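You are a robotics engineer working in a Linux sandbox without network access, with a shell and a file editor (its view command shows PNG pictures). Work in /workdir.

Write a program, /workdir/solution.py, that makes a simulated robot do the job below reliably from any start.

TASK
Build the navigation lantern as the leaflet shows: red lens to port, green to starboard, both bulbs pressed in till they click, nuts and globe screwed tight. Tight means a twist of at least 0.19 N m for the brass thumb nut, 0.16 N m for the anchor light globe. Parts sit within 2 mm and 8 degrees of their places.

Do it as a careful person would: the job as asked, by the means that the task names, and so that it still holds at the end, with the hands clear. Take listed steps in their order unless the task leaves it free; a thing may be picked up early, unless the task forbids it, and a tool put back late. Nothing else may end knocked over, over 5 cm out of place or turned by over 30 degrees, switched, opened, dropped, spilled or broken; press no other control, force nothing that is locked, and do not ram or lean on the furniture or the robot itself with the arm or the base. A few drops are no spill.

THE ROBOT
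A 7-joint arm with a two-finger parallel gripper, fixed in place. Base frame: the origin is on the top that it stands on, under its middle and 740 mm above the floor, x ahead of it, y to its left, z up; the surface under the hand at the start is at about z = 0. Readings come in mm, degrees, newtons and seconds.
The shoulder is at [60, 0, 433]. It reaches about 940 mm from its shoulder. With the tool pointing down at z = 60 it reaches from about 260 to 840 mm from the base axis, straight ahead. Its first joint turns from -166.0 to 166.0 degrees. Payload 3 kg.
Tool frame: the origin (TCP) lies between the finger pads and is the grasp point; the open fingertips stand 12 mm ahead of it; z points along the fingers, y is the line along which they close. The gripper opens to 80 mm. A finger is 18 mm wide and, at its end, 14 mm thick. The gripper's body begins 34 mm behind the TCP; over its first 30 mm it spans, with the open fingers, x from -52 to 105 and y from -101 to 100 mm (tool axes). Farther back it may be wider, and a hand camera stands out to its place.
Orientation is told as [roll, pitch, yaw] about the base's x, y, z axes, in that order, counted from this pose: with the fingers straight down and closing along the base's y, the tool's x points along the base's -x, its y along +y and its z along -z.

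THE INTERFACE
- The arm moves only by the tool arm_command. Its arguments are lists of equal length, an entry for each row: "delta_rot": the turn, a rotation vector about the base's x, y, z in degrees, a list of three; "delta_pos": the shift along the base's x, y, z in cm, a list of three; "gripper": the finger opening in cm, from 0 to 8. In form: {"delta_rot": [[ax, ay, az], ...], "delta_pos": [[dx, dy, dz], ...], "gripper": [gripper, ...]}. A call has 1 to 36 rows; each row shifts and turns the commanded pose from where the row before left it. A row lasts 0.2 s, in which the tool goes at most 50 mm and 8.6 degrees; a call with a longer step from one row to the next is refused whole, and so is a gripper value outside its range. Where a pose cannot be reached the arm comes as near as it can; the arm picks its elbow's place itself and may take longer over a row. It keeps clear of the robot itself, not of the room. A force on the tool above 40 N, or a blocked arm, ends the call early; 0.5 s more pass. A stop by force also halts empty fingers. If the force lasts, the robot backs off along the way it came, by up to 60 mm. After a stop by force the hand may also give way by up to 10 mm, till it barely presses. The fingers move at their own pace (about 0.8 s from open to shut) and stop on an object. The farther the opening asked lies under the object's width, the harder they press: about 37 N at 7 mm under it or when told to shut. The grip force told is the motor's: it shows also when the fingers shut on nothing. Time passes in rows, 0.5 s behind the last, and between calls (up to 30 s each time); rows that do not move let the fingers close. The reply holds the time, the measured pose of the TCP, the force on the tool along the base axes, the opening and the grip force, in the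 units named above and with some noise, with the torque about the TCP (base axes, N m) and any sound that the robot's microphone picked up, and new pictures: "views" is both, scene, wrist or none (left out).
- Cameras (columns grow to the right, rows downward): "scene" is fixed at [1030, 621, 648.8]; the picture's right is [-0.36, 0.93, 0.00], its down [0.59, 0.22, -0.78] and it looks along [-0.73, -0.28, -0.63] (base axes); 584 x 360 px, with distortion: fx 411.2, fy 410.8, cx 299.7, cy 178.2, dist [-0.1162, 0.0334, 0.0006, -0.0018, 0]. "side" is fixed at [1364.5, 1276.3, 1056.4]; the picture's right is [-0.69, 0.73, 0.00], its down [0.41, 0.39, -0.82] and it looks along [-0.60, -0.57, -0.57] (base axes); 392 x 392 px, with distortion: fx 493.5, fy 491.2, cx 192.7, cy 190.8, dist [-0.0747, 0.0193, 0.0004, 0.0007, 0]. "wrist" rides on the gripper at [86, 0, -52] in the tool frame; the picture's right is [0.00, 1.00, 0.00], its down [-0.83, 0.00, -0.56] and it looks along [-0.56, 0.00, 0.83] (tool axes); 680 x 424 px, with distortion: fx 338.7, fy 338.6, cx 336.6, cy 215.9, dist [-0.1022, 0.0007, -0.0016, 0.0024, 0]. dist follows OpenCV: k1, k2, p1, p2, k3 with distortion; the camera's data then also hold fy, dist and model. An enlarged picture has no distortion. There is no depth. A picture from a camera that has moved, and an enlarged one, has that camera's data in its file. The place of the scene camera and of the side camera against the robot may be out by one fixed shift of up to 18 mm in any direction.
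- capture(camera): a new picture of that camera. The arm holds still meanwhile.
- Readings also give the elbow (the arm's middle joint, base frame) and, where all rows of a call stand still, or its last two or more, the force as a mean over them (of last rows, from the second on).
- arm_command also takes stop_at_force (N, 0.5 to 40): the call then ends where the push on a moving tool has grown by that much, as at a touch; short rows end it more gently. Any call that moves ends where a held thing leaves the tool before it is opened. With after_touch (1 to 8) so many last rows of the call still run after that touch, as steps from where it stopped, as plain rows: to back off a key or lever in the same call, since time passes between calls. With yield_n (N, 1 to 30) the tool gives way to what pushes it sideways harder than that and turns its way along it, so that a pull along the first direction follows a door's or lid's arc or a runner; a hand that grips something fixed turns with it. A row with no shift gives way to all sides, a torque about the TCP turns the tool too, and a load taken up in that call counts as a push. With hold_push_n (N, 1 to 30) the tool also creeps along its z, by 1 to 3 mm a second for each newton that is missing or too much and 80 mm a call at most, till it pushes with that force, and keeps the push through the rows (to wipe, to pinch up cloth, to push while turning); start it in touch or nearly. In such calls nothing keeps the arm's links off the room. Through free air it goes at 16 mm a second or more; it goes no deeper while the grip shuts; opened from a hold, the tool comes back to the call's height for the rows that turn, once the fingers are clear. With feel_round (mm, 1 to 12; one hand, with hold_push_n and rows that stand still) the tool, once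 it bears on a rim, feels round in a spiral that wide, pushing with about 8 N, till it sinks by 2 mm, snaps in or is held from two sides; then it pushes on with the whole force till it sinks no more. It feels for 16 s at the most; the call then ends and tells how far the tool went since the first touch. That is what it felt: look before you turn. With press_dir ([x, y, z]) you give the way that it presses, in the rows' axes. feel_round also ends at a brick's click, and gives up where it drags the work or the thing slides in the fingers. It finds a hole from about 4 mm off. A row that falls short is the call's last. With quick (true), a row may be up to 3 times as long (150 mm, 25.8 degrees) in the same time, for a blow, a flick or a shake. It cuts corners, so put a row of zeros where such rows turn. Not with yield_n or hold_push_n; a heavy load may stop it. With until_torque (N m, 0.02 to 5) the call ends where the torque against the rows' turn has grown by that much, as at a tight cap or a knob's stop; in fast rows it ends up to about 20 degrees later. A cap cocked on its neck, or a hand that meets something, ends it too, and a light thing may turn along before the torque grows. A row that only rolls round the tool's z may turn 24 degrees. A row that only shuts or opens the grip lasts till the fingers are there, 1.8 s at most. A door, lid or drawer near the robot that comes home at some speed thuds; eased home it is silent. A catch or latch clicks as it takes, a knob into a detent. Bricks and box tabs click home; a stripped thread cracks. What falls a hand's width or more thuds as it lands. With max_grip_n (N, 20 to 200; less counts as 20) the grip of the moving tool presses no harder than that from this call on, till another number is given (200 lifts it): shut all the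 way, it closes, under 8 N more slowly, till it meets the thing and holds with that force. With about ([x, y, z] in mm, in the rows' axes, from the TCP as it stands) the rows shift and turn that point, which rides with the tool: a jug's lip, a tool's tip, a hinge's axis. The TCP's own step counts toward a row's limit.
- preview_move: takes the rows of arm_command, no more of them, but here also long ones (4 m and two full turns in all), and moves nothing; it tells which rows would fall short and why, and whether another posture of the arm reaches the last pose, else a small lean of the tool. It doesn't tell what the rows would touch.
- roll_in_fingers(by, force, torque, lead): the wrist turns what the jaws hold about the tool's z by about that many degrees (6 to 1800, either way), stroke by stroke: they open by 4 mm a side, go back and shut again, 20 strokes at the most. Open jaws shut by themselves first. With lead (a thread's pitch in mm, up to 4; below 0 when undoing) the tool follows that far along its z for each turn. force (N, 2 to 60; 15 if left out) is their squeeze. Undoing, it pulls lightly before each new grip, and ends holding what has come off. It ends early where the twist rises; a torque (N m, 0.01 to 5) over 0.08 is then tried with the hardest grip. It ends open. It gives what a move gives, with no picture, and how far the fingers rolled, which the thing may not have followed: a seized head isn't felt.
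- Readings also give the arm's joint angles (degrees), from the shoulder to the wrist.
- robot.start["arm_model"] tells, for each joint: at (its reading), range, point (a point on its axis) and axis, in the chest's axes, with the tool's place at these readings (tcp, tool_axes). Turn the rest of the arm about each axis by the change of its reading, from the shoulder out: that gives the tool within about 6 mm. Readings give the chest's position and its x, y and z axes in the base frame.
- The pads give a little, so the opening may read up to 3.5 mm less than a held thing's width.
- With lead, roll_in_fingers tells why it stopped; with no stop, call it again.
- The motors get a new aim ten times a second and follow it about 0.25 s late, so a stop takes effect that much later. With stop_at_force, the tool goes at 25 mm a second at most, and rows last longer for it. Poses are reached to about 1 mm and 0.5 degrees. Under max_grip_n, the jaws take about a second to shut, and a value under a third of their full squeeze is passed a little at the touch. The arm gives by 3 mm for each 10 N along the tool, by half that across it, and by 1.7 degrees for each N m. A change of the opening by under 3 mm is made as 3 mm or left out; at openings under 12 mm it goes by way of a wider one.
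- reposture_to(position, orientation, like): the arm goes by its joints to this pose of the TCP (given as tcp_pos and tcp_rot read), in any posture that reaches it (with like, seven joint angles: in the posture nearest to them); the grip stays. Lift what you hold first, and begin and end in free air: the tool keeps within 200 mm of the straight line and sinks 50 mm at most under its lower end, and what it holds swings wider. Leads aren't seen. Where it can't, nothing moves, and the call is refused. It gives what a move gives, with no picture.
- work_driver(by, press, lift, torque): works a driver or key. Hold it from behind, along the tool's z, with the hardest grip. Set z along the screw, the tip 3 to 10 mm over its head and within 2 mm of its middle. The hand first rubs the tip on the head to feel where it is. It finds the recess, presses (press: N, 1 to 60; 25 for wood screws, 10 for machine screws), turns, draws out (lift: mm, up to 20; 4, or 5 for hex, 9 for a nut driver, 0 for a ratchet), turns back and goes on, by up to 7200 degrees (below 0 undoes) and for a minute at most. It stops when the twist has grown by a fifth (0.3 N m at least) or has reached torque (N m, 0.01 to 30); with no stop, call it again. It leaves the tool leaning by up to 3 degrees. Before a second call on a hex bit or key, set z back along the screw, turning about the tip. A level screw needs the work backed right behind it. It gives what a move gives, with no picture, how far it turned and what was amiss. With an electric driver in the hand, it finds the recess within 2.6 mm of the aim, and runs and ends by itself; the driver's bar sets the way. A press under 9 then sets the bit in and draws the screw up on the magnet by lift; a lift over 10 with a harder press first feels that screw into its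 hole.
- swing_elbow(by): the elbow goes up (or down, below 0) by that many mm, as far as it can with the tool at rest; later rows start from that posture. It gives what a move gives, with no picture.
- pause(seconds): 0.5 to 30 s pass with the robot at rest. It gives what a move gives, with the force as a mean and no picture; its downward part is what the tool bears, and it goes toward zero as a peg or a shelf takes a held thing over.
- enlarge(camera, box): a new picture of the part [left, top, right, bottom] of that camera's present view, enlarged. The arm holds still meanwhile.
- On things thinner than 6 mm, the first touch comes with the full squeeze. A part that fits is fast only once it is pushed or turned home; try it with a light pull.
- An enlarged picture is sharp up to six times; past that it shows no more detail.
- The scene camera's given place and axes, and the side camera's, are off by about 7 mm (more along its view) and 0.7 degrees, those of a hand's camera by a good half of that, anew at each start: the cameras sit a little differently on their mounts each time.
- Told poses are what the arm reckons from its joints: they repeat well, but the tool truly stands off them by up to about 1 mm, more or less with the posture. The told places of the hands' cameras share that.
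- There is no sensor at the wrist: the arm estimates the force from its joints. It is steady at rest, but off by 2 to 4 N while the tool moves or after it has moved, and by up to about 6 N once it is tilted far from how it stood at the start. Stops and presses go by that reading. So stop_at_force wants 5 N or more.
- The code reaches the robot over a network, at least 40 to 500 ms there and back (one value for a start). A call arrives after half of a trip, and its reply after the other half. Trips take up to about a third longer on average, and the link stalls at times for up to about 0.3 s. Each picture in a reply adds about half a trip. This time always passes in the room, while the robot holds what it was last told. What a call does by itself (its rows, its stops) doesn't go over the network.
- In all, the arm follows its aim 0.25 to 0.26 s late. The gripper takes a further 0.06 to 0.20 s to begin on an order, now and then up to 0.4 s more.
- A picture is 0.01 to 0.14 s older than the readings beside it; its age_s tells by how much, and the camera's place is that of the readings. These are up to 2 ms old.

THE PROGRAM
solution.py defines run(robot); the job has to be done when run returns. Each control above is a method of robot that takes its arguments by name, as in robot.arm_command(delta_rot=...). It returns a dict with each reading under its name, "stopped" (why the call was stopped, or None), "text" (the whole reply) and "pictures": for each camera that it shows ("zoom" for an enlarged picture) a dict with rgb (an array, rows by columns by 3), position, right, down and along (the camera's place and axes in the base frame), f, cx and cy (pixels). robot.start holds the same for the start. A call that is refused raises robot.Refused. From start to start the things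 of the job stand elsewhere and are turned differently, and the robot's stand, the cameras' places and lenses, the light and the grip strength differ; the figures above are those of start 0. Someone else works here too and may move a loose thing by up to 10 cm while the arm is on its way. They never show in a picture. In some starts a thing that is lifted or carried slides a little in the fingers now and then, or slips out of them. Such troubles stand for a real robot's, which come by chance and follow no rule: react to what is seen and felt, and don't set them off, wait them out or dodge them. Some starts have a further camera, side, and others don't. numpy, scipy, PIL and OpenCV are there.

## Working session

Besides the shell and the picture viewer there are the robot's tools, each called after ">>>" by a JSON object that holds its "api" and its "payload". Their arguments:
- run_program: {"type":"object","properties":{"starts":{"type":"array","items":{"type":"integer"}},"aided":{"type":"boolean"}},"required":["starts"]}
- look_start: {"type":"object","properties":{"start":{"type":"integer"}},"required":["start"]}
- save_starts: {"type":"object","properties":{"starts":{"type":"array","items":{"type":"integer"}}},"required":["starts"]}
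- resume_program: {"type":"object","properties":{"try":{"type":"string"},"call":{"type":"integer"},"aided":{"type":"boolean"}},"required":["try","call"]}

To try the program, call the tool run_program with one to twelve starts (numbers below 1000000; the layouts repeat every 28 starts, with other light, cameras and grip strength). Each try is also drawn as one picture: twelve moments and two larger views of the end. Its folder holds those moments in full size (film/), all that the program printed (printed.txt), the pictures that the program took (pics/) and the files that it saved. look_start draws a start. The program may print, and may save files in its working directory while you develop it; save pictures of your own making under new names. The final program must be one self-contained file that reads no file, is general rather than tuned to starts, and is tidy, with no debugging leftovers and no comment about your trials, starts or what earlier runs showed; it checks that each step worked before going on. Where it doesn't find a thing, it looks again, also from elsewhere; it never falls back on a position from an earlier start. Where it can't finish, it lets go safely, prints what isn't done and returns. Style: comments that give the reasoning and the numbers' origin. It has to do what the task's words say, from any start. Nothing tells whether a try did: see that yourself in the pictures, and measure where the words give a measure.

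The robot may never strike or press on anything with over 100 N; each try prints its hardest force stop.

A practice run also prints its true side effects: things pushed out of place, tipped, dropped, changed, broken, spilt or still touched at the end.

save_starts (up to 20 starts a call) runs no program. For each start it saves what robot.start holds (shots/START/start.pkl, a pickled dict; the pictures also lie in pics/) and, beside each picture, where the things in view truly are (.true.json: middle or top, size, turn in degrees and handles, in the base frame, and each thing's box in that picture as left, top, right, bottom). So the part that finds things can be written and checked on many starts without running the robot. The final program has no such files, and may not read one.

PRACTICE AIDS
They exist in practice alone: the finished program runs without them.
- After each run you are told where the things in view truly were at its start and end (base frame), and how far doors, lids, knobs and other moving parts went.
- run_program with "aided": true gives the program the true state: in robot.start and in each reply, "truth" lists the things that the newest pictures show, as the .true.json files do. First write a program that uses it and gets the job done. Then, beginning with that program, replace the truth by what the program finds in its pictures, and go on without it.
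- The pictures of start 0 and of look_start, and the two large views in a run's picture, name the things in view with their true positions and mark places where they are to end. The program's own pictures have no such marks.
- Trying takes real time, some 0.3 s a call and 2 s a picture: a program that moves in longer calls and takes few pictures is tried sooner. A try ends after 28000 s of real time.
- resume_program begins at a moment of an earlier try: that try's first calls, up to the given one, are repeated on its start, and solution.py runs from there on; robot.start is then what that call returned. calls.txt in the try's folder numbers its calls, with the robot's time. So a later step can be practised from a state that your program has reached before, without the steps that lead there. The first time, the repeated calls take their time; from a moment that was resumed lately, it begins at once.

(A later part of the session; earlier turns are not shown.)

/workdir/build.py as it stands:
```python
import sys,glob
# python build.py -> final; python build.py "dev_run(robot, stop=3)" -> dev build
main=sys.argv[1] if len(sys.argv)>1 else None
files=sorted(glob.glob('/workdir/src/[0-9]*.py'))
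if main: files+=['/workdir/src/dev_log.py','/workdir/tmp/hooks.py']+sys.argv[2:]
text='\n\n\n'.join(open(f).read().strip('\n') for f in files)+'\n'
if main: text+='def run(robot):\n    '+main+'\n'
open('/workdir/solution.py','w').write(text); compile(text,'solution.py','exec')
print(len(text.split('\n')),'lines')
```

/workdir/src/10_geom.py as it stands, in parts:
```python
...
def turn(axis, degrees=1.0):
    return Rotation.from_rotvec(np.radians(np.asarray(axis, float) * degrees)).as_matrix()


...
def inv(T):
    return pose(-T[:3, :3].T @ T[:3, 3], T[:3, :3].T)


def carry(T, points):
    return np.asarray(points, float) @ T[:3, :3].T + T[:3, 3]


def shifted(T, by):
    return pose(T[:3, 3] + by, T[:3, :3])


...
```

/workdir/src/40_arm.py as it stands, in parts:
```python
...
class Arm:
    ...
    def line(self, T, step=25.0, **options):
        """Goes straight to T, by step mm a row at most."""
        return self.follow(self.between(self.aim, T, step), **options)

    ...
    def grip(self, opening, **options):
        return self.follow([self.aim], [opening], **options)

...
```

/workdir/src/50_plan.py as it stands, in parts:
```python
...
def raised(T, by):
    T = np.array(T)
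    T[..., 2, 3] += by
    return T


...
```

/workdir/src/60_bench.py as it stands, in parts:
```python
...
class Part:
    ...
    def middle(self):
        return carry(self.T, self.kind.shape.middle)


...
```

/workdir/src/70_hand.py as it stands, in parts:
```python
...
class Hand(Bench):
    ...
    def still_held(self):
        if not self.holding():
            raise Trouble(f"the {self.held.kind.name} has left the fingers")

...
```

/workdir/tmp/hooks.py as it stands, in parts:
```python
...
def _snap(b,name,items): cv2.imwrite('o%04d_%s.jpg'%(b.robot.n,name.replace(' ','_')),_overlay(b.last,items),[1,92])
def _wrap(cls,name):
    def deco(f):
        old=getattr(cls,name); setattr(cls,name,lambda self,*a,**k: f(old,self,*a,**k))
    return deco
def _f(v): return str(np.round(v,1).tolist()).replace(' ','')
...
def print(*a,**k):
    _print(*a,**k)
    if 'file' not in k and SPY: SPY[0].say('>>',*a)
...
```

```bash
cd /workdir && cat src/38_see.py; cat tmp/ed.py tmp/st.py
```

```text
# ---------------------------------------------------------------------------------------------
# Finding things by their colours
# ---------------------------------------------------------------------------------------------

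def ramp(v, zero, one):
    return np.clip((v - zero) / (one - zero), 0, 1)


def find_foot(view):
    """The likeliest pose of the foot in a view, and how well it fits: 1 is perfect.

    Seen from above it is a black disc on a white plate with a red and a green label, on khaki.
    """
    red, green, blue = np.log(view.smooth + 4).transpose(2, 0, 1)
    warm, cool = red - green, blue - green
    khaki = ramp(abs(warm - 0.08), 0.13, 0.07) * ramp(abs(cool + 0.22), 0.13, 0.07)
    white = ramp(abs(warm), 0.15, 0.08) * ramp(abs(cool), 0.16, 0.1) * ramp(green, 4.6, 5.0)
    ticks = np.arange(-900, 900, 5.0)
    grid = np.stack(np.meshgrid(ticks, ticks), -1)

    def from_above(picture, z):
        q = carry(inv(view.camera), np.dstack([grid, np.full(grid.shape[:2], z)]))
        uv = view.pixels(q)
        return np.float32(view.sample(uv, picture) * (view.within(uv) & (q[..., 2] > 50)))

    maps = [from_above(white, PLATE_TOP), from_above(khaki, BOARD_TOP),
            from_above(ramp(green, 4.6, 4.2), RIM),
            from_above(ramp(warm, 0.25, 0.45) * ramp(cool, -0.35, -0.2), PLATE_TOP),
            from_above(ramp(warm, -0.1, -0.25) * ramp(cool, 0.05, -0.05), PLATE_TOP)]
    near = grid[150:211, 150:211]
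    best = (0, None)
    for yaw in range(0, 360, 6):
        x, y = (near @ turn(Z, yaw)[:2, :2]).transpose(2, 0, 1)
        r, out = np.hypot(x, y), np.maximum(abs(x) - 85, abs(y) - 100)
        port, starboard = ((abs(x + 51) < 10) & (abs(y - side) < 21) for side in (75, -75))
        areas = [(out < 0) & (r > 60) & ~port & ~starboard, (out > 5) & (out < 30), r < 45,
                 port, starboard]
        score = np.mean([cv2.filter2D(m, -1, np.float32(a / a.sum()))
                         for m, a in zip(maps, areas)], 0)
        if score.max() > best[0]:
            best = (score.max(), pose([*grid.reshape(-1, 2)[score.argmax()], 0], turn(Z, yaw)))
    return best


def ribs_at_ends(view, T, hiding):
    """How ribbed a lens at pose T looks near its bottom and near its top; zeros if it is hidden.

    The ribs on its outer face end 10 mm from its bottom, but only 5.5 mm from its top.
    """
    heights = np.arange(2, 43.1, 0.25)
    normals = turn(np.outer(np.arange(-40, 41, 2), Z)) @ X
    q = carry(inv(view.camera) @ T, 40 * normals[:, None] + heights[:, None] * Z)
    uv = view.pixels(q)
    to_eye = unit(carry(inv(T), view.camera[:3, 3]) - [40, 0, 22])
    clear = (normals @ to_eye > 0.4) & view.within(uv).all(1)
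    for shape, U in hiding:
        hidden = covered(q[:, ::20].reshape(-1, 3), carry(inv(view.camera) @ U, shape.triangles))
        clear &= ~hidden.reshape(len(q), -1).any(1)
    if clear.sum() < 8:
        return 0, 0
    shade = view.sample(uv[clear]).mean(0)
    ripple = np.linalg.norm(shade - gaussian_filter1d(shade, 5, axis=0), axis=1)
    return tuple(ripple[abs(heights - z) < 1.6].mean() for z in (7, 38))


def disc(radius):
    return cv2.getStructuringElement(cv2.MORPH_ELLIPSE, (2 * radius + 1,) * 2)


def grown(mask, by):
    return cv2.dilate(np.uint8(mask), disc(by))


def tinted(red, green, blue, top, plain):
    """Where something pale lies before the white plate, from the logarithms of the colours.

    The stern lens is 0.03 to 0.07 bluer than the plate's top, whose own tint varies with the
    light; the bulbs' dots are 0.3 yellower.
    """
    if (top & plain).sum() < 1000:
        return np.False_
    tint, known = cv2.GaussianBlur(blue - red, (0, 0), 1), top & plain
    usual = tint[known].clip(*np.percentile(tint[known], [10, 80]))
    tint -= np.polyfit(green[known], usual, 1)[0] * green
    bluer = np.uint8(plain & (tint > np.median(tint[known]) + 0.022))
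    dots = top & (blue - green < np.median((blue - green)[known]) - 0.12)
    marks = cv2.morphologyEx(bluer, cv2.MORPH_OPEN, disc(2)) | grown(dots, 2)
    return cv2.morphologyEx(marks, cv2.MORPH_CLOSE, disc(3)) > 0


def strange_edges(view, known, blur):
    """For each of twelve directions, how well each pixel lies on an edge that runs so. Edges of
    the known shapes count less, and so do those amid print or ribs. blur is in pixels.
    """
    root = np.sqrt(view.smooth + 12)
    slopes = np.stack([cv2.Sobel(root, cv2.CV_32F, *d) for d in ((1, 0), (0, 1))])
    dx, dy = np.take_along_axis(slopes, (slopes ** 2).sum(0).argmax(2)[None, ..., None], 3)[..., 0]
    edges = cv2.Canny(np.int16(100 * dx), np.int16(100 * dy), 150, 300, L2gradient=True) > 0
    known, expected = [(s, inv(view.camera) @ T) for s, T in known], np.zeros(edges.shape, bool)
    for shape, T in known:
        points = visible_edges(view, shape, T, [k for k in known if k[1] is not T], 1000)[0]
        expected[tuple(np.int32(view.pixels(carry(T, points)).T[::-1]))] = True
    strange, runs, maps = grown(expected, 2) == 0, heading([-dy, dx]), []
    for direction in range(0, 180, 15):
        such = edges & (abs(wrap(2 * (runs - direction))) < 40)
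        gaps = [cv2.distanceTransform(np.uint8(~m), cv2.DIST_L2, 3) for m in (such, such & strange)]
        on_edge = np.exp(-0.5 * (np.minimum(gaps, 99) / blur) ** 2).mean(0)
        maps.append(on_edge - cv2.GaussianBlur(on_edge, (0, 0), 3 * blur))
    return np.array(maps)


def fallen_poses(views, known, kind, ground, centre):
    """The poses within 10 cm of a point in which a fallen part would best account for the strange
    edges of these views, best first. It may lean by up to 40 degrees from any of its rests.
    """
    ticks = np.arange(-100, 101, 4, dtype=np.float32)
    grid = np.array([(x, y, 0) for x in ticks for y in ticks if np.hypot(x, y) < 100], np.float32)
    cloud = kind.cloud[::len(kind.cloud) // 200 + 1]
    nearness = [strange_edges(v, known, 2.5 * v.f[0] / np.linalg.norm(v.camera[:3, 3] - centre))
                for v in views]
    leans = [turn(turn(Z, a) @ X, by) for by, n in ((0, 1), (20, 6), (40, 10))
             for a in np.arange(n) * 360 / n]
    turns, found = np.empty((0, 3, 3)), []
    for lean, rest, yaw in itertools.product(leans, kind.rests, range(0, 360, 15)):
        R = turn(Z, yaw) @ lean @ rest
        axes = slice(2 if kind.turned else 0, 3)
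        if ((turns * R)[..., axes].sum(1).min(1) > np.cos(np.radians(13))).any():
            continue
        turns = np.r_[turns, [R]]
        T = pose(centre - R @ kind.shape.middle, R)
        points = np.float32(carry(T, cloud)) + grid[:, None]
        drop = (ground.height(points, 0) - points[..., 2]).max(1)
        shifts, score = grid + drop[:, None] * Z, 0
        for view, near_edge in zip(views, nearness):
            back = inv(view.camera)
            points, along, _ = visible_edges(view, kind.shape, back @ T, count=50)
            q = carry(back @ T, points)
            runs = view.pixels(carry(back @ T, points + along)) - view.pixels(q)
            uv = view.pixels(np.float32(q + (shifts @ back[:3, :3].T)[:, None]))
            u, v = np.int32(uv + 0.5).clip(0, view.size - 1).transpose(2, 0, 1)
            score += near_edge[np.int32(heading(runs.T) % 180 / 15 + 0.5) % 12, v, u].sum(1) / (
                len(points) + 5)
        found.append((score.max(), shifted(T, shifts[score.argmax()])))
    return [T for _, T in sorted(found, key=lambda f: -f[0])]


# gain is the area explained less the area contradicted, purity the same as a share, and seen the
# share of the silhouette that is in sight.
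Match = namedtuple("Match", "gain purity seen kind T")


class Scan:
    """A view laid flat over the table, a pixel to the millimetre, and sorted by colour.

    hiding are the shapes, with their poses, behind which nothing can be told. khaki is the board's
    colour, for a view that shows too little of it. With search_plate, faint tints on the white
    plate count as well.
    """

    CORNER, SIZE, LEVEL = np.array([-380, -480]), (1040, 620), 25.0

    def __init__(self, view, foot, hiding, khaki=None, search_plate=False):
        self.view, self.foot, self.eye = view, foot, carry(inv(foot), view.camera[:3, 3])
        y, x = np.indices(self.SIZE, np.float32) + self.CORNER[::-1, None, None]
        q = carry(inv(view.camera) @ foot, np.dstack([x, y, np.full(self.SIZE, self.LEVEL)]))
        uv = view.pixels(q)

        def behind(*things):
            return view.sample(uv, grown(np.max([view.mask(*t) for t in things], 0), 3)) > 0

        # Farther off, or at a flatter angle, a lens's wall is under two pixels thick.
        far = np.linalg.norm(q, axis=2) > min(520, 2.2 * (self.eye[2] - self.LEVEL))
        self.open = view.within(uv, 4) & (q[..., 2] > 20) & ~far & ~behind(*hiding)
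        self.open[[0, -1]] = self.open[:, [0, -1]] = False
        self.left = self.open.copy()  # what no known part explains yet
        colour = np.log(view.sample(uv) + 4)
        board = self.open & (level_at(x, y) == BOARD_TOP)
        self.khaki = np.median(colour[board], 0) if board.sum() > 8000 or khaki is None else khaki
        r, light, b = np.float32(colour - self.khaki).transpose(2, 0, 1)
        warm, cool = r - light, b - light
        # Against the board, shadows keep their hue, wood is 0.15 warmer, and grey is 0.3 bluer.
        red, green = ramp(warm, 0.35, 0.55), ramp(warm, -0.18, -0.32) * ramp(cool, 0.1, 0)
        grey = (1 - red) * (1 - green)
        black = ramp(light, -0.7, -1.0) * ramp(b - r, -0.02, 0.08) * grey
        pale = np.maximum(ramp(b - r, 0.08, 0.18), ramp(light, 0.15, 0.3)) * (grey - black)
        # A bulb's yellow dots look like the board: close them.
        pale = np.minimum(cv2.morphologyEx(pale, cv2.MORPH_CLOSE, disc(3)), grey - black)
        brass = ramp(cool, -0.18, -0.3) * ramp(abs(warm - 0.1), 0.25, 0.18) * ramp(light, 0, -0.2)
        self.colours = dict(red=red, green=green, black=black, pale=pale, brass=brass)
        # The small bulb's body is 0.45 to 0.8 bluer than the board; other pale parts reach 0.38.
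        self.blue = (b - r > 0.4) & (pale > 0.5)
        # Where the ground has a part's own colour, that colour is no sign of the part.
        labels, plate = behind((LABELS, foot)), grown(behind((PLATE_BLOCK, foot)), 2) > 0
        if search_plate:
            top = self.open & (grown(~behind((PLATE, foot)), 6) == 0)
            # Print and glare have tints of their own.
            plain = (grown(behind((LABELS, foot), (LETTERS, foot)), 2) == 0) & (colour.max(2) < 5.49)
            plate &= ~(tinted(r, light, b, top & (pale > 0.9), plain) | self.blue & plain)
        self.blind = dict(red=labels, green=labels, black=np.False_, pale=plate,
                          brass=behind((HOLDERS, foot)))

    def flat(self, points):
        """Where points in the foot's frame fall in the scan."""
        ray = points - self.eye
        stretch = (self.LEVEL - self.eye[2]) / np.minimum(ray[..., 2:], -20)
        return self.eye[:2] + ray[..., :2] * stretch - self.CORNER

    def stencil(self, shape, T, border=7):
        """The silhouette of a shape at pose T, and its corner in the scan."""
        uv = self.flat(carry(inv(self.foot) @ T, shape.triangles))
        corner = np.floor(uv.min((0, 1))).astype(int) - border
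        out = np.zeros((np.ceil(uv.max((0, 1))).astype(int) + border + 1 - corner)[::-1], np.uint8)
        a, b = uv[:, 1] - uv[:, 0], uv[:, 2] - uv[:, 0]
        for triangle in np.int32((uv[a[:, 0] * b[:, 1] > a[:, 1] * b[:, 0]] - corner) * 8):
            cv2.fillConvexPoly(out, triangle, 1, shift=3)
        return out, corner

    def window(self, corner, shape):
        """The index of a rectangle of the scan; beyond the scan its border repeats."""
        return np.ix_(*((corner[1 - i] + np.arange(shape[i])).clip(0, self.SIZE[i] - 1)
                        for i in (0, 1)))

    def evidence(self, kind, within):
        """How much each place tells of this kind, and where its colours are."""
        own = sum(self.colours[c] * ~self.blind[c] for c in kind.colours)
        unsure = sum(self.colours[c] * self.blind[c] for c in kind.colours)
        return np.float32(within * (1 - 0.75 * unsure)), np.float32(within * own)

    def match(self, kind, T, slide=0, evidence=None):
        """Slides a part's silhouette to where it covers most of its colour and little else."""
        inside, corner = self.stencil(kind.shape, T)
        band = grown(inside, 6) - grown(inside, 2)
        told, own = (m[self.window(corner - slide, np.add(inside.shape, 2 * slide))]
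                     for m in evidence or self.evidence(kind, self.open))
        seen, hit, spill = (cv2.matchTemplate(m, np.float32(k), cv2.TM_CCORR)
                            for m, k in ((told, inside), (own, inside), (own, band)))
        gain = 2 * hit - seen - spill
        at = np.unravel_index(gain.argmax(), gain.shape)
        shrink = (self.eye[2] - carry(T, kind.shape.middle)[2]) / (self.eye[2] - self.LEVEL)
        return Match(gain[at], hit[at] / (seen[at] + spill[at] + 1), seen[at] / inside.sum(), kind,
                     shifted(T, self.foot[:3, :2] @ np.subtract(at[::-1], slide) * shrink))

    def sharpness(self, match):
        """Pixels to the millimetre on a matched part, less by the share that is hidden."""
        middle = carry(inv(self.view.camera) @ match.T, match.kind.shape.middle)
        return match.seen * self.view.f[0] / np.linalg.norm(middle)

    def explain(self, kind, T):
        inside, corner = self.stencil(kind.shape, T)
        self.left[self.window(corner, inside.shape)] &= grown(inside, 3) == 0

    def patches(self):
        """The largest coloured patch that is left and could be a part, again and again."""
        some = sum(m * ~self.blind[c] for c, m in self.colours.items())
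        for _ in range(20):
            _, labels, stats, _ = cv2.connectedComponentsWithStats(
                np.uint8(cv2.GaussianBlur(some * self.left, (0, 0), 1.2) > 0.55))
            area = stats[:, cv2.CC_STAT_AREA]
            # From a nut's third to the deck with a neighbour; the background is larger.
            area = np.where((area > 130) & (area < 25000), area, 0)
            if not area.any():
                return
            yield labels == area.argmax()

    def guesses(self, patch):
        """The parts, in each way that they can rest, that would best explain a patch."""
        rows, columns = np.nonzero(patch)
        ray = np.r_[self.CORNER + [columns.mean(), rows.mean()], self.LEVEL] - self.eye
        slide = int(max(np.ptp(rows), np.ptp(columns)) / 3) + 12
        found, wrong_bulb = [], LARGE_BULB if self.blue[patch].sum() > 15 else SMALL_BULB
        for kind in KINDS:
            if (kind is wrong_bulb
                    or self.colours[kind.colours[0]][patch].sum() < max(50, 0.15 * len(rows))):
                continue
            evidence = self.evidence(kind, self.left)
            for rest in range(len(kind.rests)):
                height = carry(kind.resting(rest, 0, 0, BOARD_TOP, 0), kind.shape.middle)[2]
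                x, y, _ = self.eye + ray * (height - self.eye[2]) / ray[2]
                round_ = kind.turned and abs(kind.rests[rest][2, 2]) > 0.5
                ring = [self.match(kind, self.foot @ kind.resting(rest, x, y, level_at(x, y), yaw),
                                   slide, evidence) for yaw in range(0, 360, 360 if round_ else 12)]
                found += [m for i, m in enumerate(ring)
                          if m.gain >= max(ring[i - 1].gain, ring[(i + 1) % len(ring)].gain)]
        return sorted((m for m in found if m.purity > 0.4 and m.seen > 0.35), key=lambda m: -m.gain)
def sub(f,a,b,n=1):
    f='/workdir/'+(f if '/' in f else __import__('glob').glob('/workdir/src/'+f+'*')[0][9:])
    s=open(f).read(); assert s.count(a)>=1,(f,a[:60]); open(f,'w').write(s.replace(a,b) if n==0 else s.replace(a,b,n))
def cut(f,a,z,b):
    "replace from the start of a up to (not including) z by b"
    f='/workdir/'+(f if '/' in f else __import__('glob').glob('/workdir/src/'+f+'*')[0][9:])
    s=open(f).read(); i=s.index(a); j=s.index(z,i) if z else len(s); open(f,'w').write(s[:i]+b+s[j:])
exec(open('/workdir/tmp/dev.py').read()); exec(open('/workdir/tmp/truth.py').read())
class R_: pass
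def rundir(run): return sorted(glob.glob('/workdir/runs/*'+run))[-1]
def state(run,k):
    st=pickle.load(open(rundir(run)+'/state%02d.pkl'%k,'rb')); r=R_(); r.start=st['start']; b=Job(r); K={k.name:k for k in KINDS}
    b.mount,b.foot,b.khaki,b.on_tool=[st[k] for k in('mount','foot','khaki','on_tool')]; b.leaflet=leaflet_room(3),st['leaf']
    b.loose,b.mounted=[[Part(K[n],T,None,s) for n,T,s in st[x]] for x in('loose','mounted')]
    return b
def view_at(b,L,i):
    b.arm.note([e[2] for e in L[:i] if e[2] and 'width' in e[2]][-1]); return b.seen(L[i][2]['pictures']['zoom'])
def recal(run):
    b=state(run,1); L=loadlog(run); V=[view_at(b,L,i) for i,e in enumerate(L[:20]) if e[0]=='enlarge'][1:5]
    b.foot=pose(b.foot[:3,3],turn(Z,heading(b.foot[:3,0]))); b.calibrate(V,5); b.calibrate(V,4,True); return b,L,V
```

```bash
cd /workdir && cat > tmp/drop2.py <<'E'
# practice only: lets go of a carried part over the lantern, once a step at most
DROP=dict(rng=None,done=set(),p=0.3,t0=time.time())
@_wrap(Hand,'bring')
def _(old,b,planner,plan):
    if DROP['rng'] is None: DROP['rng']=np.random.default_rng(int(b.foot[0,3]*1e4)%99991)
    plan=old(b,planner,plan); key=len(b.mounted); rng=DROP['rng']; arm=b.arm
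    if key in DROP['done'] or not plan.final: return plan
    DROP['done'].add(key)
    if rng.random()>DROP['p']: return plan
    d=turn(Z,rng.uniform(0,360))@X*rng.uniform(8,50)
    arm.line(raised(arm.aim,20)); arm.line(shifted(arm.aim,d),10)
    arm.grip(min(80,arm.width+14)); arm.robot.pause(seconds=0.5); arm.grip(0)
    print('DROPPED',b.held.kind.name,_f(carry(inv(b.foot),arm.tool[:3,3]).round()))
    b.still_held()
    return plan
@_wrap(Bench,'look_at')
def _(old,b,*a,**k):
    if time.time()-DROP['t0']>1500: raise SystemExit('practice time limit')
    return old(b,*a,**k)
E
cat >> tmp/hooks.py <<'E'
@_wrap(Bench,'search_lantern')
def _(old,b,kind,ground):
    t=time.process_time(); n=b.robot.n; p=old(b,kind,ground)
    print('SEARCH',kind.name,'calls %d-%d'%(n,b.robot.n),'%.0fs'%(time.process_time()-t),p and (_f(carry(inv(b.foot),p.middle())),_f((inv(b.foot)@p.T)[:3,2]*10)))
    if p: _snap(b,'search',[(p.kind.shape,p.T)])
    return p
E
python build.py "dev_run(robot, stop=99)" tmp/drop2.py && cat src/40_arm.py
```

```text
2642 lines
# ---------------------------------------------------------------------------------------------
# The arm
# ---------------------------------------------------------------------------------------------

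class Trouble(Exception):
    """A step did not work; the message says what was seen or felt."""


def told_pose(reading):
    R = Rotation.from_euler("xyz", reading["tcp_rot"], degrees=True).as_matrix()
    return pose(reading["tcp_pos"], R @ FINGERS_DOWN)


class Chain:
    """The arm's joints, for many postures at once."""

    def __init__(self, start):
        model = start["arm_model"]
        chest = pose(start["chest position"], np.transpose(start["chest axes"]))
        self.at = np.array(model["at"])
        self.low, self.high = np.transpose(model["range"])
        self.points = carry(chest, model["point"])
        self.axes = unit(np.array(model["axis"]) @ chest[:3, :3].T)
        self.tool = chest @ pose(model["tcp"], Rotation.from_matrix(
            np.transpose(model["tool_axes"])).as_matrix())
        self.cross = np.array([np.cross(np.eye(3), a) for a in self.axes])

    def forward(self, q):
        """For postures q: a point on each joint's axis, the axes, and the tool's pose."""
        a = np.radians(q - self.at)[..., None, None]
        turns = np.eye(3) + np.sin(a) * self.cross + (1 - np.cos(a)) * (self.cross @ self.cross)
        R, t = np.tile(np.eye(3), (len(q), 1, 1)), np.zeros((len(q), 3))
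        points, axes = [], []
        for j in range(7):
            points.append(R @ self.points[j] + t)
            axes.append(R @ self.axes[j])
            R = R @ turns[:, j]
            t = points[-1] - R @ self.points[j]
        T = np.tile(np.eye(4), (len(q), 1, 1))
        T[:, :3, :3], T[:, :3, 3] = R, t
        return np.stack(points, 1), np.stack(axes, 1), T @ self.tool

    def solve(self, T, seed=None):
        """Elbow-up postures for tool poses T, and the degrees left to the nearest joint limit.

        The third joint stays as in the seed, or at zero, so a pose has one posture and its path
        can be foreseen.
        """
        T = np.reshape(T, (-1, 4, 4))
        if seed is None:
            wrist = T[:, :3, 3] - 200 * T[:, :3, 2] - self.points[0]
            q = np.tile([0.0, 15, 0, 125, 0, 45, 0], (len(T), 1))
            q[:, 0] = heading(wrist.T)
            down = Rotation.from_matrix(T[:, :3, :3] @ FINGERS_DOWN).as_quat()
            q[:, 6] = q[:, 0] - 2 * np.degrees(np.arctan2(down[:, 2], down[:, 3]))
        else:
            q = np.array(np.broadcast_to(seed, (len(T), 7)))
        free, busy = [0, 1, 3, 4, 5, 6], np.arange(len(T))
        for _ in range(25):
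            points, axes, now = self.forward(q[busy])
            off = Rotation.from_matrix(T[busy, :3, :3] @ now[:, :3, :3].transpose(0, 2, 1))
            # A radian counts as 300 mm, about the distance from the wrist to the fingers.
            miss = np.c_[T[busy, :3, 3] - now[:, :3, 3], 300 * off.as_rotvec()]
            far = np.linalg.norm(miss, axis=1) > 0.3
            J = np.concatenate([np.cross(axes, now[:, None, :3, 3] - points), 300 * axes], 2)
            busy, J, miss = busy[far], J[far][:, free], miss[far]
            if not len(busy):
                break
            step = np.linalg.solve(J @ J.transpose(0, 2, 1) + 60 * np.eye(6), J @ miss[..., None])
            step = np.degrees(step[..., 0])
            q[np.ix_(busy, free)] += step / np.maximum(1, np.abs(step).max(1) / 25)[:, None]
        middle = (self.low + self.high) / 2
        q = middle + wrap(q - middle)
        # The elbow loses its leverage when nearly straight, and a forearm rolled far over would
        # flip the wrist on the way there.
        low = np.maximum(self.low, [-180, -90, -180, 35, -115, -30, -360])
        high = np.minimum(self.high, [180, 90, 180, 180, 115, 180, 360])
        room = np.minimum(q - low, high - q).min(1)
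        room[busy] = -99
        return q, room


class Arm:
    """The robot's controls, in poses. Rows add to the commanded pose, so that is kept as aim."""

    def __init__(self, robot):
        self.robot = robot
        self.chain = Chain(robot.start)
        self.sounds = []
        self.note(robot.start)
        self.aim, self.opening = self.tool, self.width

    def note(self, reply):
        if reply.get("heard"):
            self.sounds.append(reply["heard"])
        self.short = reply.get("out of reach, approached as far as the arm can")
        self.stopped = reply["stopped"] or self.short
        self.tool, self.joints = told_pose(reply), np.array(reply["joint angles"])
        self.width, self.force = reply["width"], np.array(reply["wrist_force"])

    def jump(self, T, q, splits=3):
        """Goes by the joints to pose T in posture q; a way that is refused is taken in halves."""
        angles = Rotation.from_matrix(T[:3, :3] @ FINGERS_DOWN).as_euler("xyz", degrees=True)
        try:
            self.note(self.robot.reposture_to(position=T[:3, 3].tolist(),
                                              orientation=angles.tolist(), like=q.tolist()))
        except self.robot.Refused as refusal:
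            if not splits:
                raise Trouble(f"the arm can't go there: {refusal}")
            half = (self.joints + q) / 2
            return (self.jump(self.chain.forward(half[None])[2][0], half, splits - 1)
                    and self.jump(T, q, splits - 1))
        self.aim = self.tool if self.stopped else T
        return not self.stopped

    def follow(self, poses, openings=None, **options):
        """Takes the aim through these poses, a row for each; False if the robot stopped early."""
        openings = openings or [self.opening] * len(poses)
        for k in range(0, len(poses), 36):
            steps = list(zip([self.aim] + poses[k:k + 35], poses[k:k + 36]))
            self.note(self.robot.arm_command(
                delta_pos=[((b - a)[:3, 3] / 10).tolist() for a, b in steps],
                delta_rot=[rotvec(b[:3, :3] @ a[:3, :3].T).tolist() for a, b in steps],
                gripper=(np.clip(openings[k:k + 36], 0, 80) / 10).tolist(), **options))
            self.opening = openings[k:k + 36][-1]
            self.aim = self.tool if self.stopped or "hold_push_n" in options else steps[-1][1]
            if self.stopped:
                return False
        return True

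    def between(self, A, B, step):
        shift, swing = (B - A)[:3, 3], rotvec(B[:3, :3] @ A[:3, :3].T)
        n = int(max(np.linalg.norm(shift) / step, np.linalg.norm(swing) / 8)) + 1
        return [pose(A[:3, 3] + shift * k / n, turn(swing, k / n) @ A[:3, :3])
                for k in range(1, n + 1)]

    def line(self, T, step=25.0, **options):
        """Goes straight to T, by step mm a row at most."""
        return self.follow(self.between(self.aim, T, step), **options)

    def legs(self, poses, step):
        return [T for leg in zip(poses, poses[1:]) for T in self.between(*leg, step)]

    def along(self, poses, step=35.0):
        """Goes from the first of these close poses to the last, by every second one."""
        return self.follow(self.legs(poses[:-1:2] + poses[-1:], step))

    def grip(self, opening, **options):
        return self.follow([self.aim], [opening], **options)

    def tighten(self, by, pitch, torque):
        """Screws what is between the fingers in; True if the twist rose. The fingers end open."""
        self.note(self.robot.roll_in_fingers(by=float(min(by, 1800)), lead=pitch, force=30,
                                             torque=torque))
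        self.aim, self.opening = self.tool, self.width
        return any(words in (self.stopped or "") for words in ("torque asked", "too hard"))
```

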